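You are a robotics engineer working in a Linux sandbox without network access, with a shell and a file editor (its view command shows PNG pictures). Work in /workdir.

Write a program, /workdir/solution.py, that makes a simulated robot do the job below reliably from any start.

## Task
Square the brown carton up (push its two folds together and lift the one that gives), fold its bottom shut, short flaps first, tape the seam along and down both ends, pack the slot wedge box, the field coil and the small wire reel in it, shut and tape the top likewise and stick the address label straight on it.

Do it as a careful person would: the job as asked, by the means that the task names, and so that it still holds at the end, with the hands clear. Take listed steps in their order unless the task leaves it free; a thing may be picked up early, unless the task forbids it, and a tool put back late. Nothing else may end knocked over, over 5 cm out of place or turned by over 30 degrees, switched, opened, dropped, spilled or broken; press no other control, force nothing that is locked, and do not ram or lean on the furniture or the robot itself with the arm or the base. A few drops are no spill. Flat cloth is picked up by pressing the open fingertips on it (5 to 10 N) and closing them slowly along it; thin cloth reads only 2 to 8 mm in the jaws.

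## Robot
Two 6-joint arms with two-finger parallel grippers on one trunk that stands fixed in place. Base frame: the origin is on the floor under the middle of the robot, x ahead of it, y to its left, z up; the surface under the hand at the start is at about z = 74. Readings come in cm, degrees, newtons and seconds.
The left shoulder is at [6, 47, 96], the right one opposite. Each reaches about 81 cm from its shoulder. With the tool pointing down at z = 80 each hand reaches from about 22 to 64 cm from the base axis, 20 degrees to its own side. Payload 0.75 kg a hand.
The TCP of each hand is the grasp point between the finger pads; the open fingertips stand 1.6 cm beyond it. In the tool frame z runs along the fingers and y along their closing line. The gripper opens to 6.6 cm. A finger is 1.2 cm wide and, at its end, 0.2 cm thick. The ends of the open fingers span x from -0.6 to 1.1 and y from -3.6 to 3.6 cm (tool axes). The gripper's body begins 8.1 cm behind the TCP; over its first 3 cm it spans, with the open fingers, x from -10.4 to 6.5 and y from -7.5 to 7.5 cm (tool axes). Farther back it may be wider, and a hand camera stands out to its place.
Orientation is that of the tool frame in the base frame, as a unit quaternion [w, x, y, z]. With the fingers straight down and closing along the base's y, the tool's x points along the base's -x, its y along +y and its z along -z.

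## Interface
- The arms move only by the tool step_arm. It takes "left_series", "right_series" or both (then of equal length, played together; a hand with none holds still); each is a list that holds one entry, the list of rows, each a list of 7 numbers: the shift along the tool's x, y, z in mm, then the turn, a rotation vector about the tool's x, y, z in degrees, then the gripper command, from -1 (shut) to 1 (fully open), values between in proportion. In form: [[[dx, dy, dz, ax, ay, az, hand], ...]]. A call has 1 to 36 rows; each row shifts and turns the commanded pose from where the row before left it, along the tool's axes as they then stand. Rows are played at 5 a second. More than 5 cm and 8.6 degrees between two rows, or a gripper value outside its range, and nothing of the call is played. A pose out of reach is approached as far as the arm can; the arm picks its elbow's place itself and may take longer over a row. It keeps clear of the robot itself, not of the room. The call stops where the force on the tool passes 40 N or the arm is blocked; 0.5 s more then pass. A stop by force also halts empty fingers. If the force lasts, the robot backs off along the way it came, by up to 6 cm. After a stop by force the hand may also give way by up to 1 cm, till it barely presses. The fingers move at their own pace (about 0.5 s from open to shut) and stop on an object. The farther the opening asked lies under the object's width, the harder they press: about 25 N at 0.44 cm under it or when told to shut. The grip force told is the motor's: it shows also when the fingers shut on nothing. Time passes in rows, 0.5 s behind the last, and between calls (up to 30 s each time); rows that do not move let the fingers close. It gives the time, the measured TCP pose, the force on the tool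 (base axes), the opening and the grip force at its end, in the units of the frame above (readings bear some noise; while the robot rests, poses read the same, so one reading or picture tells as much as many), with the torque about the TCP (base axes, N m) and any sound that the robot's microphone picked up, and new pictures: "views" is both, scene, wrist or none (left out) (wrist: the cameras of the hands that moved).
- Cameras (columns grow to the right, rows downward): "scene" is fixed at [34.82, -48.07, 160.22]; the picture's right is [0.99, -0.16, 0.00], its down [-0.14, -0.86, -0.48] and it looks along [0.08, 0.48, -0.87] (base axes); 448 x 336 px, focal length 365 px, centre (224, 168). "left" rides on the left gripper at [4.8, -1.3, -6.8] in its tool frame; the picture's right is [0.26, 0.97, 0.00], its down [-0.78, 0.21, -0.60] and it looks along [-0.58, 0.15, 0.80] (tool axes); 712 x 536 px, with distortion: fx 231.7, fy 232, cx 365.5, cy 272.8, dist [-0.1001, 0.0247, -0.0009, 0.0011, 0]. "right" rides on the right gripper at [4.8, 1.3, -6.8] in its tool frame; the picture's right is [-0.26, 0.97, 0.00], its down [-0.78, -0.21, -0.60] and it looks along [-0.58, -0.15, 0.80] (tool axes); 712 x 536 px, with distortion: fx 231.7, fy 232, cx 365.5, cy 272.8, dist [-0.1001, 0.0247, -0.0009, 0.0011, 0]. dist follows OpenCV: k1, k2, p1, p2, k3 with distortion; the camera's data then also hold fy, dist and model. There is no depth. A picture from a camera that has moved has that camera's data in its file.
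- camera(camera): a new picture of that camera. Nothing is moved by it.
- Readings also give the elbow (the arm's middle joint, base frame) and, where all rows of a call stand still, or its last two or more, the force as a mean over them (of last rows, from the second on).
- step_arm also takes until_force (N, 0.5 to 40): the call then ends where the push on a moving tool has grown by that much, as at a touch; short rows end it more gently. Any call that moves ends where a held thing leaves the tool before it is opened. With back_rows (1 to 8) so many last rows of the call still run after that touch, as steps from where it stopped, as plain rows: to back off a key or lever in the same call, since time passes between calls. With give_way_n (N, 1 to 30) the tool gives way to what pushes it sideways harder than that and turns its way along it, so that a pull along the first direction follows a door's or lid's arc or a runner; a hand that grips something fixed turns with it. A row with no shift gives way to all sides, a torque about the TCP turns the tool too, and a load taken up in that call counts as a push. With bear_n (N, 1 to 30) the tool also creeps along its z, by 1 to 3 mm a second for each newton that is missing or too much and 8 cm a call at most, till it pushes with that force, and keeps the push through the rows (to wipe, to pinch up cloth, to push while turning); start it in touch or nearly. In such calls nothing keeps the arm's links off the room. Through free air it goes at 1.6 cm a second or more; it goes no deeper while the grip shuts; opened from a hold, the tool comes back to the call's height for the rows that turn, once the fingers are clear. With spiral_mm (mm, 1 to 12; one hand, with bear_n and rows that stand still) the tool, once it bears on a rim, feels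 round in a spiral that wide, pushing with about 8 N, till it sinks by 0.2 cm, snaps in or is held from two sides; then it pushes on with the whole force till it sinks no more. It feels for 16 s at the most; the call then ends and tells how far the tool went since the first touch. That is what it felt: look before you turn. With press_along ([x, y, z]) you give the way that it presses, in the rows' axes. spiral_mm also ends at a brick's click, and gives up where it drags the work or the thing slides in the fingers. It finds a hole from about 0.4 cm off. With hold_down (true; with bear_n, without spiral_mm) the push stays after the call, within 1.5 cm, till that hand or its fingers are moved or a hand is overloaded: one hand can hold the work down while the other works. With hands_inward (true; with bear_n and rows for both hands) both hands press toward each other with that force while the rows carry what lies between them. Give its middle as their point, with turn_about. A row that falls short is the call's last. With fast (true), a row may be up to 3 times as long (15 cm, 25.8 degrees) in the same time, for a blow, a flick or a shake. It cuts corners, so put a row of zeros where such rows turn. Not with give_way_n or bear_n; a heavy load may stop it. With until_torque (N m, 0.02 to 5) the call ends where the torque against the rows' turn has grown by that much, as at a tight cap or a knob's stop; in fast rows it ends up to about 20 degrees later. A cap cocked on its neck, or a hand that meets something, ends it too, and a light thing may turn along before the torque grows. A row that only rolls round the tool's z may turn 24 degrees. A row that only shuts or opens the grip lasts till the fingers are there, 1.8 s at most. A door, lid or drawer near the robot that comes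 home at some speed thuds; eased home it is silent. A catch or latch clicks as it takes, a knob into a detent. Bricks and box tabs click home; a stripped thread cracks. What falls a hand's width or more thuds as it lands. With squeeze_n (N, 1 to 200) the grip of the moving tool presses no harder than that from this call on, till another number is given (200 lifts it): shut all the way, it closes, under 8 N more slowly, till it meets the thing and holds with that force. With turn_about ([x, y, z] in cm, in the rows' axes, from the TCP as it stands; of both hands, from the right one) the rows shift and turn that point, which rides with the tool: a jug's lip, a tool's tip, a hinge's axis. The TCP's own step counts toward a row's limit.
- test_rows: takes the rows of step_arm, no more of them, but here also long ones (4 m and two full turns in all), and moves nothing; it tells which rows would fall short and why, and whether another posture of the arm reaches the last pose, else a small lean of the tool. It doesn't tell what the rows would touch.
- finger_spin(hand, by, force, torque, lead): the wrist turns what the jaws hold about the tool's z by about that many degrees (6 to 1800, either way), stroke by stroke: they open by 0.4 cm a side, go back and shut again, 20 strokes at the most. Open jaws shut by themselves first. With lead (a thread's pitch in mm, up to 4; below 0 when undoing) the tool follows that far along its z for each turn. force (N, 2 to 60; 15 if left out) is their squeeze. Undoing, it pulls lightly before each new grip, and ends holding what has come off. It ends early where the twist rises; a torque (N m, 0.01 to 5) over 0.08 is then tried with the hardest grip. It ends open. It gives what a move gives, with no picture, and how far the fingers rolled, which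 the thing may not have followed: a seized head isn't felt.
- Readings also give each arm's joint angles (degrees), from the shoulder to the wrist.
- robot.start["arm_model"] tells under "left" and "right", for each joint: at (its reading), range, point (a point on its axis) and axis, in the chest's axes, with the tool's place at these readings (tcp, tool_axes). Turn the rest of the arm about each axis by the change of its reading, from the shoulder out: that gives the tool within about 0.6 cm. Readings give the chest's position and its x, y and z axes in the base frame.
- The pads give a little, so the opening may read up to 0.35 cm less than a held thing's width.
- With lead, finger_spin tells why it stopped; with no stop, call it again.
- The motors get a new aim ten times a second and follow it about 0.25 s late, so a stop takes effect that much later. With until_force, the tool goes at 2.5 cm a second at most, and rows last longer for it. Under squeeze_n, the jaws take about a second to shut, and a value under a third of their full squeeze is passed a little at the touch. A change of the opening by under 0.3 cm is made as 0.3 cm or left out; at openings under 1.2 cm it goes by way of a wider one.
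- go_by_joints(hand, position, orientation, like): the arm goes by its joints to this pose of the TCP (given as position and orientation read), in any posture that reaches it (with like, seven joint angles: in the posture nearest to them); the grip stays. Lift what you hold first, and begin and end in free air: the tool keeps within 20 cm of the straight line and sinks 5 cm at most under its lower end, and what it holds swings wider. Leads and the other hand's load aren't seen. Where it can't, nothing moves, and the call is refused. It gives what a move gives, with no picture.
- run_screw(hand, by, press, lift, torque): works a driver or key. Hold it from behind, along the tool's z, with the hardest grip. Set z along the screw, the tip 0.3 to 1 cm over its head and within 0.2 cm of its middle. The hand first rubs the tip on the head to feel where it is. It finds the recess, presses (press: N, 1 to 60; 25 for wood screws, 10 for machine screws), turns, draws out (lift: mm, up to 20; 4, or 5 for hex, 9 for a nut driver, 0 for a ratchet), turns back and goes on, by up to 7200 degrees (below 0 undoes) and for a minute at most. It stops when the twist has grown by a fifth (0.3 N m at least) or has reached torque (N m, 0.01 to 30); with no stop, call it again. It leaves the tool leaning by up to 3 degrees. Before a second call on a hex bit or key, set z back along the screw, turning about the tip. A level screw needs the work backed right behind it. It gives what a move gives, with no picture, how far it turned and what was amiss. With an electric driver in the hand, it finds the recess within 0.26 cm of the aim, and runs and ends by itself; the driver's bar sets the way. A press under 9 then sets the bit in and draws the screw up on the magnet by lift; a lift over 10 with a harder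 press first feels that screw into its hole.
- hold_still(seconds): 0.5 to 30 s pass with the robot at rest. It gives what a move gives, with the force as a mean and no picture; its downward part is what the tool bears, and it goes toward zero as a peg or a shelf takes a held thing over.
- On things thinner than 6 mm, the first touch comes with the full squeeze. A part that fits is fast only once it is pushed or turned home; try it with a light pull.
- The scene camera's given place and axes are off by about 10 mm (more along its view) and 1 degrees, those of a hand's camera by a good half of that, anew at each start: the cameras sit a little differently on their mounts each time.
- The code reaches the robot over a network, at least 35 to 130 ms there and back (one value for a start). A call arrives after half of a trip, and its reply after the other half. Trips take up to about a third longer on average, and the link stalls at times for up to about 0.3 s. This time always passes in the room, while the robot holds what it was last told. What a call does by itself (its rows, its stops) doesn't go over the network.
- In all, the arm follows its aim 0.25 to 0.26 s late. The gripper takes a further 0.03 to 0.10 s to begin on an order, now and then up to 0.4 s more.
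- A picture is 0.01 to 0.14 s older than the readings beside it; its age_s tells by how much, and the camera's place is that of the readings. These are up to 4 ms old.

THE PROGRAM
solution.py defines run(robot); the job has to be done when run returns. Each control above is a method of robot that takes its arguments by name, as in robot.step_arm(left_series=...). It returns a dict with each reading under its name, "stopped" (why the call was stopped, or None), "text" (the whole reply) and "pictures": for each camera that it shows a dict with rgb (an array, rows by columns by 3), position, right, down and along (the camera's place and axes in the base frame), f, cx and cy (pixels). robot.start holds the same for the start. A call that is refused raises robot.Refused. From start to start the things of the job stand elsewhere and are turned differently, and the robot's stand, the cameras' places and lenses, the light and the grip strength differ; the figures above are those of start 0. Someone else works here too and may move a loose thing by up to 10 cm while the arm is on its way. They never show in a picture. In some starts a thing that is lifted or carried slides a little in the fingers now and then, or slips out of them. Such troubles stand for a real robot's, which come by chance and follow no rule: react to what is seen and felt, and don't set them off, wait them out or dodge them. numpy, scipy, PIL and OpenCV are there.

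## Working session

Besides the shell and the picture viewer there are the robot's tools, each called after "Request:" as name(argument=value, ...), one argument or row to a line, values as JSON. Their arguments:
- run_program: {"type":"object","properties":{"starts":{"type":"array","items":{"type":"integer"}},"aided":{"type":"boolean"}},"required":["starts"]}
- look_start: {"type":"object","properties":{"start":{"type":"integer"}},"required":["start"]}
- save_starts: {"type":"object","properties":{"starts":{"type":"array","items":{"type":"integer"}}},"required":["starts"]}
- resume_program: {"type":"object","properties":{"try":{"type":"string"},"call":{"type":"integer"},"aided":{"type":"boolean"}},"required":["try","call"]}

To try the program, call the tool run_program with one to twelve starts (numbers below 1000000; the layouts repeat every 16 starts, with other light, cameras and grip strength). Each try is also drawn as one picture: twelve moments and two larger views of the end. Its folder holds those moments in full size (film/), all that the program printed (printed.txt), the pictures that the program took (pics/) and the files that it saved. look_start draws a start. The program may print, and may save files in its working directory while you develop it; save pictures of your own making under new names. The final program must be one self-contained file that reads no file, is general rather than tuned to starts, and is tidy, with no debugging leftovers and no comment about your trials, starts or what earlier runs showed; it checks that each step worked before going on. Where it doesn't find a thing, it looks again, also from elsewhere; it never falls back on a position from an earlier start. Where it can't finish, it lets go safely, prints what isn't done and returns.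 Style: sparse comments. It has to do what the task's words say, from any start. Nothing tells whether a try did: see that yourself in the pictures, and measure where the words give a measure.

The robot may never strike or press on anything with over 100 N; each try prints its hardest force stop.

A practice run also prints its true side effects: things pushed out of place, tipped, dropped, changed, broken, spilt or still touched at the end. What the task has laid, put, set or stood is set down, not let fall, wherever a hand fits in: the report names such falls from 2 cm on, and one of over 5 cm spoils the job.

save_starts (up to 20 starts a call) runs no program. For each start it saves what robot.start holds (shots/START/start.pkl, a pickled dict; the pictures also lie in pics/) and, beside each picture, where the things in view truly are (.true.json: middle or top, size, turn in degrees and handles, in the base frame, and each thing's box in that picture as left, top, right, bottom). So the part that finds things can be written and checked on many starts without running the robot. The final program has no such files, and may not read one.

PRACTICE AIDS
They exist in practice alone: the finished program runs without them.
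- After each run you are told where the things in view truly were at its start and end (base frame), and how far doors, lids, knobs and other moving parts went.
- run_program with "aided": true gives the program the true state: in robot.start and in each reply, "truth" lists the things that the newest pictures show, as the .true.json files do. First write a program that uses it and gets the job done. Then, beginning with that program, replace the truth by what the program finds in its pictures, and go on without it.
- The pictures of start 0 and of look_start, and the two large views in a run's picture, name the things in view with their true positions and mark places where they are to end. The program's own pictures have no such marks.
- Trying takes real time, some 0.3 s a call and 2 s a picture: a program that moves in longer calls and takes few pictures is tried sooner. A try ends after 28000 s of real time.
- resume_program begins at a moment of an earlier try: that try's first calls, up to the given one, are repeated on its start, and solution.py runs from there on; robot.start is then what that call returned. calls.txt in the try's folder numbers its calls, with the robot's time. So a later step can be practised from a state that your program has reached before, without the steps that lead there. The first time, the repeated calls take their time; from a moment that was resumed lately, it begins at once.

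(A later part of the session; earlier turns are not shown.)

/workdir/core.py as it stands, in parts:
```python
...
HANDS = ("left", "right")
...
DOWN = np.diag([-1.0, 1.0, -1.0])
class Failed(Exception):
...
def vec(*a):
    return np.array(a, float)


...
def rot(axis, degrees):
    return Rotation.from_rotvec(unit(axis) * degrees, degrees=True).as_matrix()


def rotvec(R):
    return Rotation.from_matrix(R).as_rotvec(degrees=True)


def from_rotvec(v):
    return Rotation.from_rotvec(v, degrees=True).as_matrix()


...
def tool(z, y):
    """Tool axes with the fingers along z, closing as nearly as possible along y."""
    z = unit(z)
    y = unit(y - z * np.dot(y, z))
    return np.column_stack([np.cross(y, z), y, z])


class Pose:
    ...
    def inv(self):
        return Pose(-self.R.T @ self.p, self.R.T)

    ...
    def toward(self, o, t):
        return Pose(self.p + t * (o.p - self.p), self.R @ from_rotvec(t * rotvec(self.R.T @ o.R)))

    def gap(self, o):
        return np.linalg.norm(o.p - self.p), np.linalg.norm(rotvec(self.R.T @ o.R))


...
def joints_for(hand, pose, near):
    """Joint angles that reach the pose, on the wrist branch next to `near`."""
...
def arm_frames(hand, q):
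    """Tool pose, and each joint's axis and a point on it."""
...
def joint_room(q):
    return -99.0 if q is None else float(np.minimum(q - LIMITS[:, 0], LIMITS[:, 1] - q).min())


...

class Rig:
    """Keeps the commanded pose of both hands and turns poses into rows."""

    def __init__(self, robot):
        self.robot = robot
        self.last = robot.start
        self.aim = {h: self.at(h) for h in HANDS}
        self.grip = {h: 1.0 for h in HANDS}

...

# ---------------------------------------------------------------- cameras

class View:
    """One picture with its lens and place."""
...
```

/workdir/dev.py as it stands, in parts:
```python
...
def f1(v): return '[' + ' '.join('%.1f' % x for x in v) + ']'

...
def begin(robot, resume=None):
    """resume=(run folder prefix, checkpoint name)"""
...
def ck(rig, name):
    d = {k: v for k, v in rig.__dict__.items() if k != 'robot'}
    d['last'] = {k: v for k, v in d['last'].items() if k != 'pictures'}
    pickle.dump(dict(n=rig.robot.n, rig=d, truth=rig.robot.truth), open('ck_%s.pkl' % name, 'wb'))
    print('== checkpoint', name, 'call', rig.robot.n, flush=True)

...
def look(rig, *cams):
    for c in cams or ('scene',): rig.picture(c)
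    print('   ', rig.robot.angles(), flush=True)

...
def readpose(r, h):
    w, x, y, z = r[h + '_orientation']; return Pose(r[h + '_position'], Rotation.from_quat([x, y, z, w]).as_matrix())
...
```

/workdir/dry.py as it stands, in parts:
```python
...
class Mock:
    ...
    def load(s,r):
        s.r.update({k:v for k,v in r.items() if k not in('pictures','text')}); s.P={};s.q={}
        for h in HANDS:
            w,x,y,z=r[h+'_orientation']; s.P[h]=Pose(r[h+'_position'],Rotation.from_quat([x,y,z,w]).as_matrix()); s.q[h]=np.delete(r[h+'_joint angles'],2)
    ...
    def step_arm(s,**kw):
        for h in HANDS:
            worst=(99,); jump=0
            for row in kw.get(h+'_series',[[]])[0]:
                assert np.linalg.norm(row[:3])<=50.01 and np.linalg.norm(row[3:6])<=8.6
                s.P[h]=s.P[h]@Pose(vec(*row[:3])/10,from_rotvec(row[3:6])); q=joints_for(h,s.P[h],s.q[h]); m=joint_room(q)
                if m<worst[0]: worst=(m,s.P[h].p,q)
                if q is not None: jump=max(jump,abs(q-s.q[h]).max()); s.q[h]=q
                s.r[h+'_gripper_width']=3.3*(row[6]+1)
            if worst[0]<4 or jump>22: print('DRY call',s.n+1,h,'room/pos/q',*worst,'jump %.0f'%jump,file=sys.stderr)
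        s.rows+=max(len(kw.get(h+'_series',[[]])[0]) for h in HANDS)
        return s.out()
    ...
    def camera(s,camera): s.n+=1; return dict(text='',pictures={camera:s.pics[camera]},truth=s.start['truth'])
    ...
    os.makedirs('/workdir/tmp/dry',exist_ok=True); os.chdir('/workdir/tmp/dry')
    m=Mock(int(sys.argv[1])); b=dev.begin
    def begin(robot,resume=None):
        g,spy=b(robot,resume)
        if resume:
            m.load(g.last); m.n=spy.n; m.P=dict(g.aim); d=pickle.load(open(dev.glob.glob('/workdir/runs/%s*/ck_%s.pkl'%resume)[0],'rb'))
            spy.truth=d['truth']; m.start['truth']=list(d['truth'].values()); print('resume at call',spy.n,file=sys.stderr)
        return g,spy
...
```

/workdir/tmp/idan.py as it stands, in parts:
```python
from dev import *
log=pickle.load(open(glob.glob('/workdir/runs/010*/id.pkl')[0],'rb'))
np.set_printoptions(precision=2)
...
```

View /workdir/tmp/a.png

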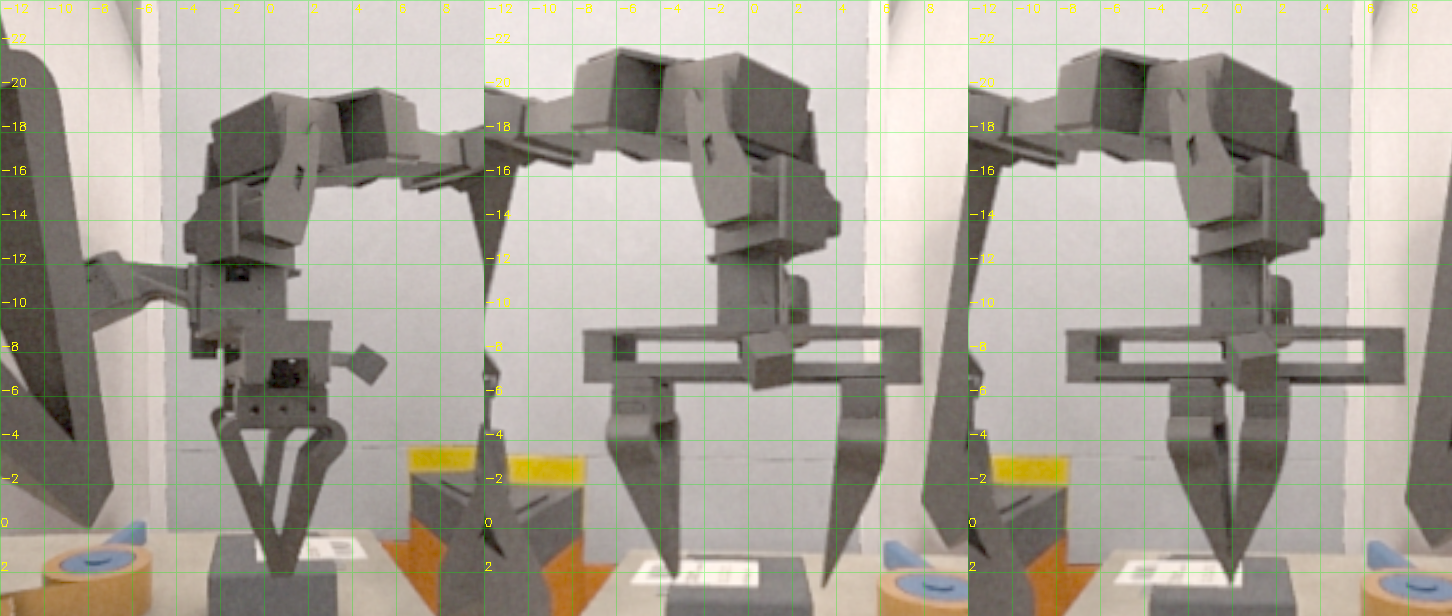

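```bash
cd /workdir; rm -f tmp/a.png; sed -i "s#runs/010\*/id#runs/010_start3/id#" tmp/idan.py; python3 - < tmp/idan.py; ls runs/010_start1 runs/010_start8; tail -3 runs/010_start1/printed.txt
```

```text
left creep [0.05 0.06 0.11 0.11 0.09 0.05]
0 err band,off [-0.13  0.07] res 0.23 tau [-0.19  0.17] res 0.90 k [0.03 0.06] res 0.81
1 err band,off [-0.57  0.14] res 0.26 tau [-0.44  0.45] res 0.91 k [1.31 0.24] res 0.98
2 err band,off [-0.47  0.19] res 0.38 tau [-2.29  0.16] res 0.97 k [ 2.91 -0.4 ] res 1.76
3 err band,off [-0.34  0.02] res 0.19 tau [-0.02  0.07] res 0.36 k [0.24 0.09] res 0.40
4 err band,off [-0.22 -0.09] res 0.24 tau [ 0.44 -0.17] res 1.55 k [-0.04 -0.07] res 1.47
5 err band,off [-0.12  0.11] res 0.24 tau [-0.02  0.  ] res 0.04 k [ 0.02 -0.  ] res 0.05
right creep [0.02 0.05 0.12 0.07 0.07 0.04]
0 err band,off [-0.08 -0.4 ] res 0.36 tau [0.05 0.1 ] res 0.91 k [0.21 0.02] res 1.05
1 err band,off [-0.58 -0.31] res 0.38 tau [-0.35  0.29] res 0.95 k [1.18 0.61] res 0.94
2 err band,off [-0.42  0.64] res 0.39 tau [-2.6  -0.02] res 0.82 k [ 3.34 -2.09] res 1.75
3 err band,off [-0.15  0.98] res 0.53 tau [-0.12  0.1 ] res 0.43 k [0.12 0.  ] res 0.44
4 err band,off [-0.21 -0.23] res 0.36 tau [0.28 0.22] res 1.75 k [-0.1  -0.11] res 1.64
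5 err band,off [-0.15 -0.42] res 0.61 tau [-0.01  0.01] res 0.04 k [-0.01  0.01] res 0.04
runs/010_start1:
p004_left.pkl
p005_right.pkl
p009_left.pkl
p010_right.pkl
p015_left.pkl
p016_right.pkl
p020_left.pkl
p021_right.pkl
p026_left.pkl
p027_right.pkl
p032_left.pkl
p033_right.pkl
p037_left.pkl
p038_right.pkl
p043_left.pkl
p044_right.pkl
p048_left.pkl
p049_right.pkl
p054_left.pkl
p055_right.pkl
p060_left.pkl
p061_right.pkl
p065_left.pkl
p066_right.pkl
p071_left.pkl
p072_right.pkl
p076_left.pkl
p077_right.pkl
p082_left.pkl
p083_right.pkl
p088_left.pkl
p089_right.pkl
p093_left.pkl
p094_right.pkl
p099_left.pkl
p100_right.pkl
p104_left.pkl
p105_right.pkl
pics
printed.txt
solution.py

runs/010_start8:
p004_left.pkl
p005_right.pkl
p009_left.pkl
p010_right.pkl
p015_left.pkl
p016_right.pkl
p020_left.pkl
p021_right.pkl
p026_left.pkl
p027_right.pkl
p032_left.pkl
p033_right.pkl
p037_left.pkl
p038_right.pkl
p043_left.pkl
p044_right.pkl
p048_left.pkl
p049_right.pkl
p054_left.pkl
p055_right.pkl
p060_left.pkl
p061_right.pkl
p065_left.pkl
p066_right.pkl
p071_left.pkl
p072_right.pkl
p076_left.pkl
p077_right.pkl
p082_left.pkl
p083_right.pkl
p088_left.pkl
p089_right.pkl
p093_left.pkl
p094_right.pkl
p099_left.pkl
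p100_right.pkl
p104_left.pkl
p105_right.pkl
p110_left.pkl
p111_right.pkl
p116_left.pkl
p117_right.pkl
p121_left.pkl
p122_right.pkl
pics
printed.txt
solution.py
#106 mv t=134.2 | L[37.0 39.8 100.4] F[4.7 0.3 -2.6] T[0.20 0.10 0.15] w6.6 | R[33.1 -24.2 99.6] F[1.6 0.9 3.0] T[0.05 -0.04 0.24] w6.6 the left upper arm leant on something, up to 50 N hardest press of base, trunk or arm so far: 50 N stopped in row 4 (left hand): the arm was blocked (upper arm on something outside); the commanded pose is now the measured one
#107 hold_still t=136.3 the left upper arm leant on something, up to 27 N hardest press of base, trunk or arm so far: 50 N
#108 mv t=137.8 | L[35.5 41.4 100.3] F[6.4 1.4 2.9] T[0.17 0.31 0.29] w6.6 | R[33.6 -24.2 100.7] F[0.3 1.0 3.3] T[0.17 0.27 0.08] w6.6 the left upper arm leant on something, up to 64 N hardest press of base, trunk or arm so far: 63 N stopped in row 3 (left hand): the arm was blocked (upper arm on something outside); the commanded pose is now the measured one
```

```bash
cd /workdir; for s in 1 8 3; do echo == $s; wc -l runs/010_start$s/printed.txt; head -4 runs/010_start$s/printed.txt | cut -c1-330; done; python3 -c "
import pickle
for n in ('099_left','104_left'):
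    r=pickle.load(open('runs/010_start1/p%s.pkl'%n,'rb'))['read']; print(r['left_joint angles'],r['left_elbow'])
"; cat /sys/fs/cgroup/memory.max /sys/fs/cgroup/memory.events 2>/dev/null | head
```

```text
== 1
4 runs/010_start1/printed.txt
#103 mv t=132.6 | L[39.0 38.4 102.4] F[15.8 -12.6 -1.0] T[0.08 0.15 0.20] w6.6 | R[32.7 -24.8 97.9] F[0.4 1.5 4.0] T[0.16 0.22 0.11] w6.6 the left upper arm leant on something, up to 10 N
#106 mv t=134.2 | L[37.0 39.8 100.4] F[4.7 0.3 -2.6] T[0.20 0.10 0.15] w6.6 | R[33.1 -24.2 99.6] F[1.6 0.9 3.0] T[0.05 -0.04 0.24] w6.6 the left upper arm leant on something, up to 50 N hardest press of base, trunk or arm so far: 50 N stopped in row 4 (left hand): the arm was blocked (upper arm on something outside); the command
#107 hold_still t=136.3 the left upper arm leant on something, up to 27 N hardest press of base, trunk or arm so far: 50 N
#108 mv t=137.8 | L[35.5 41.4 100.3] F[6.4 1.4 2.9] T[0.17 0.31 0.29] w6.6 | R[33.6 -24.2 100.7] F[0.3 1.0 3.3] T[0.17 0.27 0.08] w6.6 the left upper arm leant on something, up to 64 N hardest press of base, trunk or arm so far: 63 N stopped in row 3 (left hand): the arm was blocked (upper arm on something outside); the commande
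== 8
4 runs/010_start8/printed.txt
#118 mv t=133.1 | L[32.1 38.9 99.2] F[6.3 -17.1 -11.7] T[0.14 -0.18 0.11] w6.6 | R[34.4 -42.8 103.0] F[-7.1 2.6 1.1] T[0.13 -0.04 0.32] w6.6 the left upper arm leant on something, up to 10 N
#119 mv t=135.1 | L[32.1 39.1 98.2] F[8.2 -28.9 -23.2] T[0.11 -0.18 0.09] w6.6 | R[40.5 -43.7 105.3] F[-8.4 3.5 0.1] T[0.06 0.00 0.32] w6.6 the left upper arm leant on something, up to 27 N
#120 mv t=136.7 | L[32.7 41.6 105.8] F[1.3 1.2 -5.7] T[-0.10 0.22 -0.09] w6.6 | R[41.2 -44.5 107.3] F[0.1 1.4 -6.3] T[-0.28 0.14 -0.17] w6.6 the left upper arm leant on something, up to 28 N
#123 mv t=139.0 | L[34.2 38.2 106.0] F[1.9 -3.2 -3.6] T[0.13 -0.20 0.15] w6.6 | R[41.0 -44.4 105.9] F[-5.2 5.4 -0.8] T[-0.10 0.01 -0.29] w6.6 the left upper arm leant on something, up to 47 N hardest press of base, trunk or arm so far: 47 N stopped in row 4 (left hand): the force on the tool passed its limit at 40 N (the reading
== 3
0 runs/010_start3/printed.txt
[39.1, -5.2, 0.0, 135.9, -57.4, 58.2, 20.3] [8.49, 44.99, 126.4]
[31.3, -25.1, 0.0, 135.9, -51.9, 38.3, 34.1] [-0.29, 50.79, 125.69]
```

View /workdir/tmp/a.png

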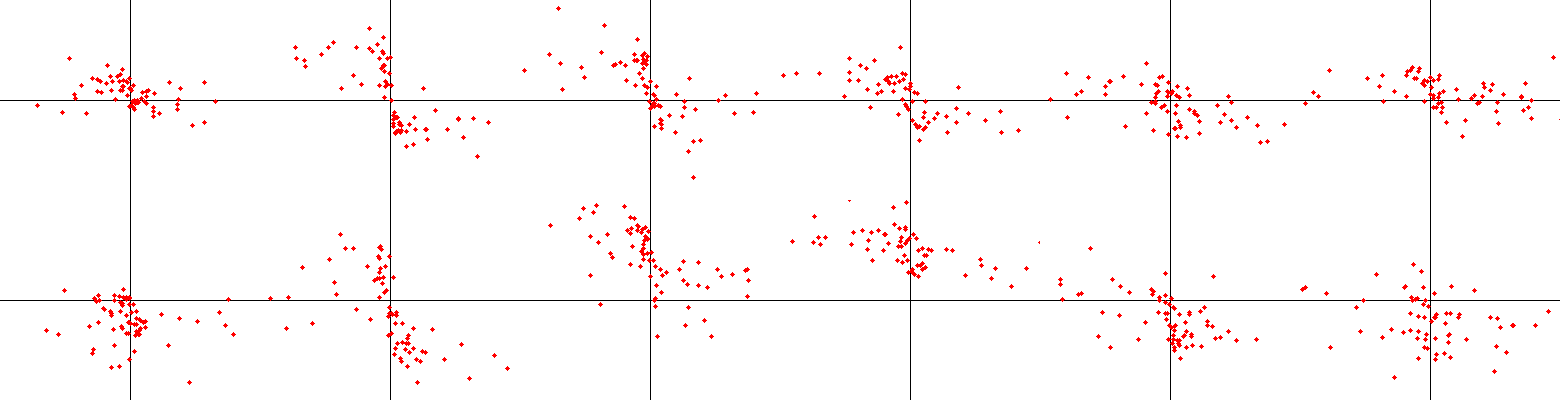

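```bash
cd /workdir; python3 - <<'EOF'
from dev import *
log=pickle.load(open('/workdir/runs/010_start3/id.pkl','rb'))
np.set_printoptions(precision=2)
for h in HANDS:
    E=[]
    for e in log:
        r=e['r']; qm=np.delete(r[h+'_joint angles'],2)
        s=np.clip((e['q'][h]-e['q0'][h])/1.,-1,1)
        A=arm_frames(h,e['q'][h]-s*vec(.13,.57,.45,.25,.2,.13))[0]; M=readpose(r,h); F=arm_frames(h,qm)[0]
        E.append(np.r_[M.p-A.p,rotvec(M.R@A.R.T),M.p-F.p])
    E=np.array(E)
    for k in range(0,70,10): print(h,E[k:k+10].mean(0),E[k:k+10,:6].std(0))
EOF
```

```text
left [-0.09 -0.07 -0.28  0.    0.25 -0.02  0.01 -0.01  0.03] [0.07 0.1  0.15 0.24 0.22 0.18]
left [-0.02  0.04 -0.13 -0.02 -0.1   0.09 -0.   -0.01  0.01] [0.13 0.08 0.12 0.18 0.19 0.16]
left [-0.06 -0.   -0.07  0.11 -0.11  0.06 -0.01  0.    0.02] [0.08 0.08 0.07 0.18 0.18 0.14]
left [-0.   -0.05 -0.22  0.14  0.27  0.07  0.   -0.    0.02] [0.08 0.1  0.17 0.16 0.22 0.13]
left [-0.02 -0.12 -0.19 -0.07  0.22  0.06  0.01 -0.01  0.01] [0.1  0.13 0.15 0.18 0.25 0.18]
left [-0.11 -0.1  -0.19  0.24  0.08 -0.03 -0.01 -0.02 -0.  ] [0.09 0.1  0.2  0.15 0.29 0.22]
left [-0.1  -0.15 -0.23  0.08  0.18  0.08 -0.   -0.02  0.01] [0.1  0.1  0.17 0.3  0.22 0.13]
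right [-0.21 -0.05 -0.45  0.68  0.69 -0.08  0.01  0.01  0.04] [0.08 0.1  0.37 0.25 0.42 0.11]
right [-0.12 -0.09 -0.29  0.27  0.53  0.01 -0.    0.01  0.03] [0.09 0.1  0.27 0.22 0.31 0.14]
right [-0.1  -0.04 -0.19  0.26  0.57 -0.08  0.01  0.    0.  ] [0.08 0.13 0.21 0.24 0.21 0.15]
right [-0.23 -0.1  -0.43  0.44  0.66 -0.15  0.    0.03  0.01] [0.1  0.06 0.14 0.31 0.19 0.15]
right [-0.17 -0.03 -0.45  0.64  0.62 -0.02  0.02  0.01  0.02] [0.12 0.09 0.15 0.22 0.32 0.2 ]
right [-0.23 -0.04 -0.27  0.81  0.3  -0.01  0.02  0.01  0.02] [0.08 0.14 0.09 0.23 0.2  0.14]
right [-0.32 -0.15 -0.24  0.86  0.21 -0.19  0.   -0.01  0.03] [0.05 0.1  0.17 0.12 0.2  0.2 ]
```

```bash
cd /workdir; python3 - <<'EOF'
from dev import *
from scipy.optimize import least_squares
log=pickle.load(open('/workdir/runs/010_start3/id.pkl','rb'))
np.set_printoptions(precision=2)
for h in HANDS:
    G=[];QM=[];QC=[];TAU=[]
    for e in log:
        r=e['r']; qm=np.delete(r[h+'_joint angles'],2)
        P,ax,pt=arm_frames(h,qm)
        hand=P@vec(-1.5,0,-11); fore=(pt[2]+pt[3])/2
        G.append([[a@np.cross((c-p)/10,-Z) for c in (hand,fore)] for a,p in zip(ax,pt)])
        QM.append(qm);QC.append(e['q'][h])
        F=np.array(r[h+'_wrist_force']);T=np.array(r[h+'_wrist_torque'])
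        TAU.append([a@(np.cross((P.p-p)/100,F)+T) for a,p in zip(ax,pt)])
    G,QM,QC,TAU=map(np.array,(G,QM,QC,TAU))
    for j in range(6):
        def res(x):
            band=x[0]+x[3]*abs(G[1:,j,0]); c=QC[1:,j]+x[1]*G[1:,j,0]+x[2]
            prev=QM[:-1,j]; d=c-prev
            return c-band*np.tanh(d/np.maximum(band,1e-3)*x[4])-QM[1:,j]
        s=least_squares(lambda x:np.r_[res(x),.1*x[3],.05*(x[4]-1),.01*x[1]],[.3,0,0,0,1])
        print(h,j,'band,grav,off,loadband,soft',s.x,'res %.2f'%res(s.x).std(),'G %.1f..%.1f'%(G[:,j,0].min(),G[:,j,0].max()))
    E=QM-QC
    print(np.corrcoef(np.c_[E,TAU].T)[:6,6:])
    # force reading against the errors
    F=np.array([e['r'][h+'_wrist_force'] for e in log]); print('F std',F.std(0))
EOF
```

```text
left 0 band,grav,off,loadband,soft [ 0.14 -0.    0.1   0.    1.26] res 0.18 G 0.0..0.0
left 1 band,grav,off,loadband,soft [ 0.11  0.23 -0.76  0.12  1.13] res 0.18 G 2.7..4.7
left 2 band,grav,off,loadband,soft [ 0.93  0.26 -0.6  -0.15  0.49] res 0.29 G 2.5..3.4
left 3 band,grav,off,loadband,soft [ 0.33  0.37 -0.17 -0.02  0.26] res 0.19 G -0.1..0.8
left 4 band,grav,off,loadband,soft [ 0.24 -0.05 -0.09 -0.26  3.28] res 0.25 G -0.4..0.4
left 5 band,grav,off,loadband,soft [ 0.18  1.16  0.12 -1.24  0.18] res 0.21 G -0.0..0.1
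[[ 0.01  0.05  0.25  0.12  0.28 -0.13]
 [ 0.56  0.61 -0.34 -0.03 -0.62  0.04]
 [-0.34  0.68  0.64  0.6   0.41 -0.1 ]
 [ 0.09 -0.03 -0.08  0.22 -0.07  0.62]
 [ 0.14 -0.03 -0.09 -0.02 -0.01  0.22]
 [-0.16 -0.12  0.09 -0.06  0.18  0.13]]
F std [6.02 4.71 3.5 ]
right 0 band,grav,off,loadband,soft [ 0.11  0.   -0.36 -0.    0.51] res 0.31 G 0.0..0.0
right 1 band,grav,off,loadband,soft [ 0.15  0.36 -1.51  0.14  0.87] res 0.21 G 2.0..4.9
right 2 band,grav,off,loadband,soft [ 0.69 -0.1   0.94 -0.09  0.7 ] res 0.33 G 2.5..3.7
right 3 band,grav,off,loadband,soft [ 0.01 -1.    1.33  0.64  0.07] res 0.36 G -0.1..0.8
right 4 band,grav,off,loadband,soft [ 0.29  0.38 -0.29 -0.42  0.43] res 0.29 G -0.4..0.7
right 5 band,grav,off,loadband,soft [ 0.2  -6.06 -0.53  0.66  0.15] res 0.45 G -0.1..0.1
[[ 0.06  0.1   0.17  0.07  0.1  -0.22]
 [ 0.54  0.63 -0.33 -0.14 -0.6   0.11]
 [-0.43  0.43  0.7   0.54  0.54 -0.01]
 [-0.16 -0.05  0.03  0.13  0.12  0.4 ]
 [ 0.1  -0.09 -0.15 -0.03 -0.02  0.26]
 [ 0.13  0.07 -0.03  0.03 -0.07 -0.08]]
F std [6.94 4.84 3.87]
```

```bash
cd /workdir; python3 - <<'EOF'
from dev import *
from scipy.optimize import least_squares
log=pickle.load(open('/workdir/runs/010_start3/id.pkl','rb'))
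st=pickle.load(open('/workdir/shots/3/start.pkl','rb'))
np.set_printoptions(precision=2)
for h in HANDS:
    G=[];QM=[];PC=[];QC=[];N=[]
    S=readpose(st,h); print('start rot',rotvec(S.R@DOWN.T))
    for e in log:
        r=e['r']; qm=np.delete(r[h+'_joint angles'],2)
        P,ax,pt=arm_frames(h,qm); hand=P@vec(-1.5,0,-11)
        G.append([a@np.cross((hand-p)/10,-Z) for a,p in zip(ax,pt)])
        QM.append(qm);PC.append(arm_frames(h,e['q'][h])[0]);QC.append(e['q'][h]);N.append(e['n'])
    G,QM,QC,N=map(np.array,(G,QM,QC,N))
    def res(x):
        Q=from_rotvec(x[3:6])
        qc=np.array([joints_for(h,Pose(S.p+x[:3]+Q@(p.p-S.p),Q@p.R),q) for p,q in zip(PC,QC)])
        band=x[6:12]; c=(qc+x[12:18]*G)[1:]; d=c-QM[:-1]
        return c-band*np.tanh(d/band)-x[18:24]*d/N[1:,None]-QM[1:]
    s=least_squares(lambda x:np.r_[res(x).ravel(),x[12:18]*.5,x[18:]],np.r_[np.zeros(6),np.full(6,.3),np.zeros(12)])
    print(h,s.x.reshape(4,6),'res',res(s.x).std(0))
    print(np.round(res(s.x)[:,0],1))
EOF
```

```text
start rot [ 0.23  0.8  -0.11]
left [[ 0.2  -0.17  0.77 -0.67 -1.13 -0.06]
 [ 0.21  0.58  0.36  0.19  0.13  0.17]
 [-0.    0.21  0.22  0.38  0.17  0.3 ]
 [-0.07  0.02  0.05  0.05  0.04 -0.01]] res [0.17 0.19 0.26 0.13 0.21 0.21]
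[ 0.1 -0.  -0.3 -0.1 -0.  -0.1  0.2  0.1  0.1  0.3 -0.1  0.   0.3  0.2  0.5 -0.1  0.   0.4  0.2  0.1  0.1 -0.  -0.1  0.1 -0.   0.1 -0.  -0.1 -0.2  0.  -0.   0.2  0.1  0.2 -0.1 -0.1 -0.2  0.   0.4
  0.  -0.2  0.1  0.1  0.   0.  -0.1 -0.1 -0.2 -0.  -0.1 -0.1 -0.1 -0.1 -0.3 -0.1  0.2 -0.   0.1 -0.2 -0.  -0.2 -0.  -0.  -0.5 -0.1  0.  -0.1 -0.1 -0. ]
start rot [-0.69  0.46  0.34]
right [[ 0.01 -0.07  1.03  1.21 -0.91 -0.07]
 [ 0.14  0.66  0.52  0.13  0.15  0.09]
 [ 0.    0.2   0.25  0.48  0.54  0.38]
 [ 0.02  0.   -0.04  0.07  0.06  0.07]] res [0.18 0.26 0.32 0.24 0.22 0.29]
[-0.1 -0.1  0.  -0.1  0.1  0.1 -0.2 -0.  -0.3  0.2  0.2  0.  -0.   0.3 -0.1  0.1 -0.   0.1 -0.1 -0.   0.1 -0.  -0.1  0.  -0.   0.4  0.2  0.   0.  -0.  -0.2 -0.1 -0.2 -0.  -0.1  0.   0.1  0.2 -0.1
 -0.1 -0.  -0.1  0.1 -0.1 -0.1 -0.1 -0.   0.2  0.   0.2 -0.   0.1 -0.  -0.2 -0.2  0.  -0.1 -0.1 -0.2  0.1  0.  -0.2 -0.4 -0.4  0.4 -0.2 -0.2  0.8  0.2]
```

```bash
cd /workdir; python3 - <<'EOF'
s=open('core.py').read()
a=s.index('class Rig:'); b=s.index('# ---------------------------------------------------------------- cameras')
new='''STICTION = vec(0.17, 0.62, 0.45, 0.17, 0.15, 0.13)
SAG = vec(0, 0.020, 0.023, 0.04, 0.035, 0.03)


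def command_for(hand, q, drift):
    """The pose to ask for so that the soft joints, moving the ways in `drift`, come to rest at q."""
    pose, axes, points = arm_frames(hand, q)
    lever = np.einsum("ij,ij->i", axes, np.cross(pose @ vec(-1.5, 0, -11) - points, -Z))
    return arm_frames(hand, q + STICTION * drift - SAG * lever)[0]


class Rig:
    """Turns wanted poses (aim) into rows, making up for the joints' sag and friction."""

    def __init__(self, robot):
        self.robot = robot
        self.last = robot.start
        self.grip = {h: 1.0 for h in HANDS}
        self.drift = {h: np.zeros(6) for h in HANDS}
        self.aim = {h: self.at(h) for h in HANDS}
        self.asked = {h: command_for(h, self.joints(h), 0) for h in HANDS}

    def at(self, hand):
        w, x, y, z = self.last[hand + "_orientation"]
        return Pose(self.last[hand + "_position"], Rotation.from_quat([x, y, z, w]).as_matrix())

    def joints(self, hand):
        return np.delete(np.array(self.last[hand + "_joint angles"], float), 2)

    def width(self, hand):
        return self.last[hand + "_gripper_width"]

    def force(self, hand):
        return np.array(self.last[hand + "_wrist_force"], float)

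    def lag(self, hand):
        return self.aim[hand].p - self.at(hand).p

    def call(self, name, **kw):
        self.last = getattr(self.robot, name)(**kw)
        return self.last

    def move(self, speed=12.0, spin=32.0, rest=0, **kw):
        """Play waypoints (left=..., right=...): each a Pose, a grip value or (Pose, grip)."""
        ways = {h: kw.pop(h) for h in HANDS if h in kw}
        ways = {h: w if isinstance(w, list) else [w] for h, w in ways.items() if w is not None}
        now = {h: (self.aim[h], self.grip[h]) for h in ways}
        steps = {h: [] for h in ways}
        for i in range(max(map(len, ways.values()))):
            goal, n = {}, 1
            for h, w in ways.items():
                item = w[min(i, len(w) - 1)]
                if isinstance(item, Pose):
                    item = (item, now[h][1])
                elif not isinstance(item, tuple):
                    item = (now[h][0], item)
                goal[h] = item
                cm, deg = now[h][0].gap(item[0])
                n = max(n, int(np.ceil(max(cm * 5 / speed, deg * 5 / spin) - 1e-6)))
            for h in ways:
                steps[h] += [(now[h][0].toward(goal[h][0], (k + 1) / n), goal[h][1]) for k in range(n)]
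            now = goal
        rows = {h: self.compensate(h, steps[h] + [now[h]] * rest) for h in ways}
        total = len(next(iter(rows.values())))
        size = int(np.ceil(total / np.ceil(total / 36)))
        for i in range(0, total, size):
            if not self.play({h: r[i:i + size] for h, r in rows.items()}, **kw):
                return False
        return True

    def compensate(self, hand, steps):
        q = joints_for(hand, self.aim[hand], self.joints(hand))
        q = self.joints(hand) if q is None else q
        drift, asked, out = self.drift[hand], self.asked[hand], []
        for pose, grip in steps:
            new = joints_for(hand, pose, q)
            if joint_room(new) < 0:
                raise Failed(f"the {hand} hand cannot reach {np.round(pose.p)}")
            drift = np.clip(drift + (new - q) / 0.12, -1, 1)
            q, want = new, command_for(hand, new, drift)
            cm, deg = asked.gap(want)
            asked = asked.toward(want, 1 / max(1, cm / 4.95, deg / 8.5))
            out.append((asked, grip, pose, drift))
        return out

    def play(self, rows, **kw):
        for h, chunk in rows.items():
            poses = [self.asked[h]] + [row[0] for row in chunk]
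            shifts = [a.inv() @ b for a, b in zip(poses, poses[1:])]
            kw[h + "_series"] = [[[float(v) for v in (*(10 * d.p), *rotvec(d.R), row[1])]
                                  for d, row in zip(shifts, chunk)]]
        reply = self.call("step_arm", views="none", **kw)
        cut = bool(reply["stopped"]) or "commanded pose" in reply["text"]
        for h, chunk in rows.items():
            self.asked[h], self.grip[h], self.aim[h], self.drift[h] = chunk[-1]
            if cut:
                self.aim[h] = self.at(h)
                self.asked[h] = command_for(h, self.joints(h), self.drift[h])
        return not cut

    def learn(self, *hands, gain=0.8):
        """In free air: take what is left of the error into the idea of the commanded pose."""
        for h in hands:
            q = joints_for(h, self.at(h), self.joints(h))
            if q is not None:
                self.asked[h] = self.asked[h].toward(command_for(h, q, self.drift[h]), gain)
                self.aim[h] = self.at(h)

    def go(self, tol=None, **kw):
        """A move through free air; with tol, repeated until the readings are that near the goal."""
        hands = [h for h in HANDS if kw.get(h) is not None]
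        done = self.move(**kw)
        goals = {h: self.aim[h] for h in hands}
        self.learn(*hands)
        for _ in range(3 if tol and done else 0):
            off = {h: g for h, g in goals.items()
                   if self.at(h).gap(g)[0] > tol or self.at(h).gap(g)[1] > 5 * tol}
            if not off:
                break
            self.move(**off)
            self.learn(*off)
        return done

    def picture(self, camera):
        return View(self.robot.camera(camera=camera)["pictures"][camera])


'''
open('core.py','w').write(s[:a]+new+s[b:])
s=open('dry.py').read()
s=s.replace("    m=Mock(int(sys.argv[1]))","    core.STICTION*=0; core.SAG*=0\n    m=Mock(int(sys.argv[1]))").replace("m.P=dict(g.aim);","m.P=dict(g.aim); g.asked=dict(g.aim);")
s=s.replace("if worst[0]<4 or jump>22:","if worst[0]<4 or jump>22 or s.q[h][1]<-12:")
open('dry.py','w').write(s)
EOF
cat > exp.py <<'EOF'
from dev import *
def tipat(p,R,off=(0,0,1.6)): return Pose(p-R@vec(*off),R)
def run(robot):
    g,spy=begin(robot)
    spy.quiet=True
    g.go(left=(Pose([38,30,102],DOWN),-1.),right=(Pose([40,-25,100],DOWN),-1.),speed=18)
    look(g)
    T=spy.truth
    yaw=T['brown carton']['yaw']; u=rot(Z,yaw)@X   # toward the right fold
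    v=rot(Z,90)@u
    c=vec(*T['brown carton']['centre']); c[2]=74
    lf=c-10.5*u; rf=c+25.3*u
    RL=tool(rot(v,-28)@-Z,-u); RR=tool(rot(v,28)@-Z,-u)
    L=tipat(lf-1.2*u+1.0*Z,RL); R=tipat(rf+1.2*u+1.0*Z,RR)
    g.go(left=[L+10*Z,L+Z],right=[R+10*Z,R+Z])
    print(f1(L.p+Z-g.at('left').p),f1(R.p+Z-g.at('right').p))
    for k in range(7):
        g.move(left=L-k*.3*Z,right=R-k*.3*Z,speed=2); print('%.2f %.2f'%(g.at('left').p[2],g.at('right').p[2]),f1(g.lag('left')),f1(g.lag('right')),f1(g.force('left')),f1(g.force('right')))
    ck(g,'a')
    L.p[2]=g.at('left').p[2]+.1; R.p[2]=g.at('right').p[2]+0.8
    g.move(left=L+.6*Z,right=R+.3*Z,speed=4)
    g.go(left=L,right=R,tol=.08,speed=2)
    spy.quiet=False
    for k in range(5):
        d=1+.5*k
        g.move(left=L+d*u,right=R-d*u,speed=2); look(g)
    look(g,'left','right')
EOF
python3 dry.py 8
```

```text
dry ok: calls 24 rows 42
```

Request:
run_program(
  starts=[8],
  aided=true,
)

```text
start 8: the program ran to its end; ended at 20 s after 27 calls; force stops 1, the hardest at 41 N; side effects: pk carton is still touched; pk carton right is still touched; pk carton back is still touched; picture: runs/011_start8/film.png
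truly, at the start (base frame, cm): brown carton middle [46.4, 6.7, 74.2], turned -86.0 degrees; slot wedge box middle [42.7, 32.4, 76.1], turned -86.0 degrees; brown carton inside top [42.0, 6.4, 81.8], turned -86.0 degrees; field coil middle [51.3, 37.8, 76.2], turned -86.0 degrees; small wire reel middle [52.0, 28.0, 76.5], turned -86.0 degrees; address label middle [35.3, -33.2, 81.5], turned -82.0 degrees; packing board middle [47.5, 32.7, 74.3], turned -86.0 degrees; brown carton back bottom flap middle [38.6, -8.8, 75.1], turned to 0.0 degrees (shut 90.0, open 0.0); brown carton back wall middle [47.5, -8.2, 75.1], turned to 178.0 degrees (shut 90.0, open 0.0); brown carton front bottom flap middle [37.6, 6.1, 74.2], turned to 0.0 degrees (shut 90.0, open 0.0); brown carton left bottom flap middle [37.8, 9.2, 74.8], turned to 0.0 degrees (shut 90.0, open 0.0); brown carton left wall middle [46.2, 9.8, 74.8], turned to 2.0 degrees (shut 90.0, open 0.0); label feeder middle [38.6, -32.7, 77.7], turned -82.0 degrees; brown carton back top flap middle [56.4, -7.6, 75.1], turned to 0.0 degrees (shut 90.0, open 0.0); brown carton left top flap middle [54.7, 10.4, 74.8], turned to 0.0 degrees (shut 90.0, open 0.0); brown carton front top flap middle [55.3, 7.4, 74.2], turned to 0.0 degrees (shut 90.0, open 0.0)
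truly, at the end (base frame, cm): brown carton middle [49.3, 6.5, 74.2], turned -89.0 degrees; slot wedge box middle [42.7, 32.4, 76.1], turned -86.0 degrees; brown carton inside top [44.8, 6.4, 81.8], turned -89.0 degrees; field coil middle [51.3, 37.8, 76.2], turned -86.0 degrees; small wire reel middle [52.0, 28.0, 76.5], turned -86.0 degrees; address label middle [35.3, -33.2, 81.5], turned -82.0 degrees; brown carton right wall middle [49.5, -11.5, 74.5], turned to 2.8 degrees (shut 90.0, open 0.0); brown carton left wall middle [49.3, 9.5, 74.9], turned to 2.8 degrees (shut 90.0, open 0.0); brown carton left bottom flap middle [40.8, 9.4, 74.9], turned to 0.0 degrees (shut 90.0, open 0.0); brown carton right bottom flap middle [41.0, -11.6, 74.5], turned to -0.0 degrees (shut 90.0, open 0.0); brown carton back wall middle [49.5, -8.5, 75.3], turned to 177.2 degrees (shut 90.0, open 0.0); brown carton front bottom flap middle [40.4, 6.4, 74.2], turned to 0.1 degrees (shut 90.0, open 0.0); brown carton back bottom flap middle [40.6, -8.6, 75.3], turned to 0.0 degrees (shut 90.0, open 0.0); brown carton left top flap middle [57.7, 9.6, 74.9], turned to -0.2 degrees (shut 90.0, open 0.0); brown carton back top flap middle [58.3, -8.4, 75.3], turned to 0.0 degrees (shut 90.0, open 0.0); packing board middle [47.5, 32.7, 74.3], turned -86.0 degrees
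truly, parts that move: brown carton back bottom flap turns from 90 (shut) to 0 (open) degrees: 0 at the start, 0 to 0 on the way, 0 at the end; brown carton back wall turns from 90 (shut) to 0 (open) degrees: 178 at the start, 176.4 to 178 on the way, 177.2 at the end; brown carton front bottom flap turns from 90 (shut) to 0 (open) degrees: 0 at the start, 0 to 0.1 on the way, 0.1 at the end; brown carton left bottom flap turns from 90 (shut) to 0 (open) degrees: 0 at the start, 0 to 0 on the way, 0 at the end; brown carton left wall turns from 90 (shut) to 0 (open) degrees: 2 at the start, 2 to 3.6 on the way, 2.8 at the end; brown carton back top flap turns from 90 (shut) to 0 (open) degrees: 0 at the start, 0 to 0 on the way, 0 at the end; brown carton left top flap turns from 90 (shut) to 0 (open) degrees: 0 at the start, -0.2 to 0 on the way, -0.2 at the end; brown carton front top flap turns from 90 (shut) to 0 (open) degrees: 0 at the start, 0 to 0.6 on the way, 0.6 at the end
=0 letf=0 lew=2 | carton [46.4 6.7 74.2] yaw -86 tilt 0 pe gun [56.9 -39.2 76.9] yaw 92 tilt 0
[0.2 -0.2 0.2] [-0.1 0.0 -0.0]
76.50 76.25 [-0.0 0.1 -0.1] [0.1 0.1 0.2] [-7.7 4.0 3.8] [-6.9 -3.9 5.7]
76.28 76.23 [-0.1 0.2 -0.2] [0.1 0.1 -0.1] [-6.9 3.3 4.4] [-14.0 -6.9 9.0]
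75.98 76.21 [-0.1 0.2 -0.2] [0.1 0.1 -0.4] [-9.6 6.1 7.9] [-14.8 -7.6 14.4]
75.95 76.20 [-0.1 0.2 -0.4] [0.1 0.1 -0.7] [-12.8 9.4 14.3] [-21.7 -11.4 20.2]
75.93 76.19 [-0.1 0.2 -0.7] [0.0 0.1 -1.0] [-16.6 11.8 20.3] [-19.3 -11.9 22.2]
75.90 76.18 [-0.2 0.3 -1.0] [0.0 0.1 -1.3] [-14.5 12.5 23.6] [-24.2 -14.4 27.7]
#10 mv t=10.7 | L[45.7 18.9 76.0] F[0.6 1.2 2.4] T[-0.04 0.16 -0.06] w0.0 | R[48.2 -20.2 76.4] F[0.3 0.6 1.4] T[0.27 0.07 0.00] w0.0 stopped in row 1 (right hand): the force on the tool passed its limit at 41 N (the readings are from after the stop); the commanded pose is now the measured one
75.97 76.44 [0.0 0.0 0.0] [0.0 0.0 0.0] [0.6 1.2 2.4] [0.3 0.6 1.4]
== checkpoint a call 10
#16 mv t=16.1 | L[45.9 18.4 76.2] F[-9.5 7.9 3.7] T[-0.04 0.15 -0.01] w0.0 | R[48.6 -19.9 77.2] F[-5.4 -4.3 4.3] T[0.10 0.34 0.37] w0.0
#17 camera t=None scene
    babf=0 batf=0 baw=176.7 frbf=0 frtf=0.6 lebf=0 letf=-0.2 lew=3.3 | carton [48.4 6.7 74.3] yaw -89 tilt 0
#18 mv t=17.2 | L[46.2 18.4 76.0] F[-9.6 9.6 6.3] T[0.02 0.20 -0.01] w0.0 | R[48.7 -19.9 77.0] F[-11.0 -8.1 4.2] T[0.22 0.18 0.13] w0.0
#19 camera t=None scene
    babf=0 batf=0 baw=176.4 frbf=0.1 frtf=0.6 lebf=0 letf=-0.2 lew=3.6 | carton [48.5 6.7 74.2] yaw -89 tilt 0
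#20 mv t=18.2 | L[46.4 18.3 76.0] F[-10.8 11.1 8.6] T[0.01 0.18 -0.02] w0.0 | R[49.0 -19.9 76.9] F[-13.0 -10.4 3.5] T[0.13 -0.11 -0.04] w0.0
#21 camera t=None scene
    babf=0 batf=0 baw=176.9 frbf=0.1 frtf=0.6 lebf=0 letf=-0.2 lew=3.1 | carton [48.7 6.6 74.2] yaw -89 tilt 0
#22 mv t=19.2 | L[46.8 18.3 76.0] F[-11.3 13.2 7.4] T[0.06 0.03 0.03] w0.0 | R[49.1 -20.0 76.9] F[-11.6 -13.0 3.8] T[0.12 -0.04 0.06] w0.0
#23 camera t=None scene
    babf=0 batf=0 baw=177 frbf=0.1 frtf=0.6 lebf=0 letf=-0.2 lew=3 | carton [49.0 6.5 74.2] yaw -89 tilt 0
#24 mv t=20.2 | L[47.0 18.2 76.0] F[-14.1 16.2 10.4] T[0.09 0.07 0.04] w0.0 | R[49.4 -20.1 76.8] F[-12.1 -14.5 3.9] T[0.17 0.12 0.14] w0.0
#25 camera t=None scene
    babf=0 batf=0 baw=177.2 frbf=0.1 frtf=0.6 lebf=0 letf=-0.2 lew=2.8 | carton [49.3 6.5 74.2] yaw -89 tilt 0
#26 camera t=None left
#27 camera t=None right
    babf=0 batf=0 baw=177.2 frbf=0.1 lebf=0 letf=-0.2 lew=2.8 ribf=-0 riw=2.8 | carton [49.3 6.5 74.2] yaw -89 tilt 0
```

```bash
cd /workdir
cat > exp.py <<'EOF'
from dev import *
def tipat(p,R,off=(0,0,1.6)): return Pose(p-R@vec(*off),R)
def run(robot):
    g,spy=begin(robot,('011','a'))
    u=rot(Z,-86)@X; v=rot(Z,90)@u
    L,R=g.at('left'),g.at('right')
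    g.move(left=L+.5*Z-.5*u,right=R+.7*Z+.5*u,speed=4); look(g)
    L=L+.15*Z+1.4*u; R=R+.7*Z-1.4*u
    g.move(left=L,right=R,speed=2); look(g)
    for a in (5,10,16,24,35,50,70,90):
        g.move(right=R+14.8*((np.cos(np.radians(a))-1)*u+np.sin(np.radians(a-2))*Z),speed=3); look(g)
    ck(g,'b')
    look(g,'left','right')
EOF
python3 dry.py 8
```

```text
dry ok: calls 32 rows 49resume at call 10
```

Request:
resume_program(
  try="011_start8",
  call=10,
  aided=true,
)

```text
start 8: the program ran to its end; ended at 25 s after 22 calls; force stops 1, the hardest at 41 N; side effects: pk carton right is still touched; pk carton left is still touched; picture: runs/012_start8/film.png
truly, at the start (base frame, cm): brown carton middle [46.4, 6.7, 74.2], turned -86.0 degrees; slot wedge box middle [42.7, 32.4, 76.1], turned -86.0 degrees; brown carton inside top [42.0, 6.4, 81.8], turned -86.0 degrees; field coil middle [51.3, 37.8, 76.2], turned -86.0 degrees; small wire reel middle [52.0, 28.0, 76.5], turned -86.0 degrees; address label middle [35.3, -33.2, 81.5], turned -82.0 degrees; packing board middle [47.5, 32.7, 74.3], turned -86.0 degrees; brown carton back bottom flap middle [38.6, -8.8, 75.1], turned to 0.0 degrees (shut 90.0, open 0.0); brown carton back wall middle [47.5, -8.2, 75.1], turned to 178.0 degrees (shut 90.0, open 0.0); brown carton front bottom flap middle [37.6, 6.1, 74.2], turned to 0.0 degrees (shut 90.0, open 0.0); brown carton left bottom flap middle [37.8, 9.2, 74.8], turned to 0.0 degrees (shut 90.0, open 0.0); brown carton left wall middle [46.2, 9.8, 74.8], turned to 2.0 degrees (shut 90.0, open 0.0); label feeder middle [38.6, -32.7, 77.7], turned -82.0 degrees; brown carton back top flap middle [56.4, -7.6, 75.1], turned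 to 0.0 degrees (shut 90.0, open 0.0); brown carton left top flap middle [54.7, 10.4, 74.8], turned to 0.0 degrees (shut 90.0, open 0.0); brown carton front top flap middle [55.3, 7.4, 74.2], turned to 0.0 degrees (shut 90.0, open 0.0)
truly, at the end (base frame, cm): brown carton middle [49.9, 9.2, 78.2], turned -82.0 degrees; slot wedge box middle [42.7, 32.4, 76.1], turned -86.0 degrees; brown carton inside top [45.1, 11.5, 85.3], turned -82.0 degrees; field coil middle [51.3, 37.8, 76.2], turned -86.0 degrees; small wire reel middle [52.0, 28.0, 76.5], turned -86.0 degrees; address label middle [35.3, -33.2, 81.5], turned -82.0 degrees; brown carton left wall middle [49.4, 12.3, 77.9], turned to 3.6 degrees (shut 90.0, open 0.0); brown carton right wall middle [52.3, -7.0, 85.6], turned to 3.6 degrees (shut 90.0, open 0.0); brown carton left bottom flap middle [41.0, 11.1, 77.9], turned to -0.0 degrees (shut 90.0, open 0.0); brown carton right bottom flap middle [43.9, -8.2, 85.6], turned to -0.0 degrees (shut 90.0, open 0.0); brown carton back wall middle [51.8, -3.9, 85.2], turned to 176.4 degrees (shut 90.0, open 0.0); brown carton front bottom flap middle [41.1, 8.0, 78.3], turned to 0.3 degrees (shut 90.0, open 0.0); brown carton left top flap middle [57.8, 13.6, 77.8], turned to -0.2 degrees (shut 90.0, open 0.0); packing board middle [47.5, 32.7, 74.3], turned -86.0 degrees; brown carton back bottom flap middle [43.1, -5.2, 85.3], turned to 0.0 degrees (shut 90.0, open 0.0); brown carton front top flap middle [58.7, 10.5, 78.2], turned to 0.5 degrees (shut 90.0, open 0.0)
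truly, parts that move: brown carton back bottom flap turns from 90 (shut) to 0 (open) degrees: 0 at the start, 0 to 0 on the way, 0 at the end; brown carton back wall turns from 90 (shut) to 0 (open) degrees: 178 at the start, 176.3 to 178 on the way, 176.4 at the end; brown carton front bottom flap turns from 90 (shut) to 0 (open) degrees: 0 at the start, 0 to 0.4 on the way, 0.3 at the end; brown carton left bottom flap turns from 90 (shut) to 0 (open) degrees: 0 at the start, 0 to 0 on the way, -0 at the end; brown carton left wall turns from 90 (shut) to 0 (open) degrees: 2 at the start, 2 to 3.7 on the way, 3.6 at the end; brown carton back top flap turns from 90 (shut) to 0 (open) degrees: 0 at the start, 0 to 0 on the way, 0 at the end; brown carton left top flap turns from 90 (shut) to 0 (open) degrees: 0 at the start, -0.2 to 0 on the way, -0.2 at the end; brown carton front top flap turns from 90 (shut) to 0 (open) degrees: 0 at the start, 0 to 0.6 on the way, 0.5 at the end
R[48.1 -21.0 76.8] F[12.1 6.0 -8.4] T[0.18 -0.39 -0.15] w0.0
#12 camera t=None scene
    babf=0 batf=0 baw=177.6 frbf=0 frtf=0.6 lebf=0 letf=-0.1 lew=2.4 | carton [47.1 5.5 74.2] yaw -87 tilt 1
#13 mv t=13.3 | L[46.0 18.3 76.2] F[-9.8 7.7 4.9] T[-0.03 0.20 -0.02] w0.0 | R[48.4 -19.9 77.1] F[-10.3 -8.2 5.4] T[0.23 0.21 0.17] w0.0
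#14 camera t=None scene
    babf=0 batf=-0 baw=176.5 frbf=0 frtf=0.6 lebf=0 letf=-0.2 lew=3.5 | carton [47.8 6.6 74.2] yaw -88 tilt 0
#15 mv t=14.3 | R[48.4 -19.9 77.5] F[0.0 -3.5 -8.0] T[0.14 -0.42 -0.14] w0.0
#16 camera t=None scene
    babf=0 batf=-0 baw=176.4 frbf=0 frtf=0.6 lebf=0 letf=-0.2 lew=3.6 | carton [47.9 6.6 74.3] yaw -88 tilt 1
#17 mv t=15.5 | R[48.5 -19.9 78.7] F[0.0 -2.1 -8.4] T[0.06 -0.27 -0.23] w0.0
#18 camera t=None scene
    babf=0 batf=-0 baw=176.3 frbf=-0 frtf=0.6 lebf=0 letf=-0.2 lew=3.7 | carton [47.9 6.6 74.7] yaw -88 tilt 3
#19 mv t=16.7 | R[48.5 -19.7 80.2] F[-0.3 -3.6 -8.0] T[-0.04 -0.13 -0.20] w0.0
#20 camera t=None scene
    babf=0 batf=-0 baw=176.3 frbf=-0 frtf=0.6 lebf=0 letf=-0.2 lew=3.7 | carton [47.9 6.6 75.1] yaw -88 tilt 5
#21 mv t=18.1 | R[48.6 -19.4 82.0] F[0.4 -5.3 -8.3] T[0.00 -0.01 -0.12] w0.0
#22 camera t=None scene
    babf=0 batf=-0 baw=176.3 frbf=0 frtf=0.6 lebf=0 letf=-0.2 lew=3.7 | carton [48.0 6.7 75.6] yaw -88 tilt 8
#23 mv t=19.7 | R[49.0 -18.8 84.4] F[0.2 -8.6 -7.5] T[0.00 0.27 0.49] w0.0
#24 camera t=None scene
    babf=0 batf=-0 baw=176.4 frbf=0.2 frtf=0.6 lebf=0 letf=-0.2 lew=3.7 | carton [48.2 6.9 76.3] yaw -87 tilt 12
#25 mv t=21.7 | R[49.9 -17.5 87.6] F[-0.5 -14.9 -3.2] T[-0.06 0.40 0.71] w0.0
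#26 camera t=None scene
    babf=0 batf=0 baw=176.4 frbf=0.4 frtf=0.6 lebf=-0 letf=-0.2 lew=3.7 | carton [48.8 7.6 77.3] yaw -86 tilt 17
#27 mv t=24.1 | R[52.0 -15.2 91.2] F[-10.2 -24.5 5.0] T[-0.07 0.09 -0.04] w0.0
#28 camera t=None scene
    babf=0 batf=0 baw=176.4 frbf=0.4 frtf=0.6 lebf=-0 letf=-0.2 lew=3.7 ribf=-0 | carton [49.7 9.1 78.3] yaw -82 tilt 23
#29 mv t=25.3 | R[52.6 -15.2 90.9] F[15.2 6.5 0.2] T[-0.23 0.10 0.11] w0.0 stopped in row 3 (right hand): the arm was blocked (hand on something outside); the commanded pose is now the measured one
#30 camera t=None scene
    babf=0 batf=0 baw=176.4 frbf=0.3 frtf=0.5 lebf=-0 letf=-0.2 lew=3.6 ribf=-0 | carton [49.9 9.2 78.2] yaw -82 tilt 23
== checkpoint b call 30
#31 camera t=None left
#32 camera t=None right
    babf=0 baw=176.4 frbf=0.3 frtf=0.5 lebf=-0 letf=-0.2 lew=3.6 ribf=-0 riw=3.6 | carton [49.9 9.2 78.2] yaw -82 tilt 23
```

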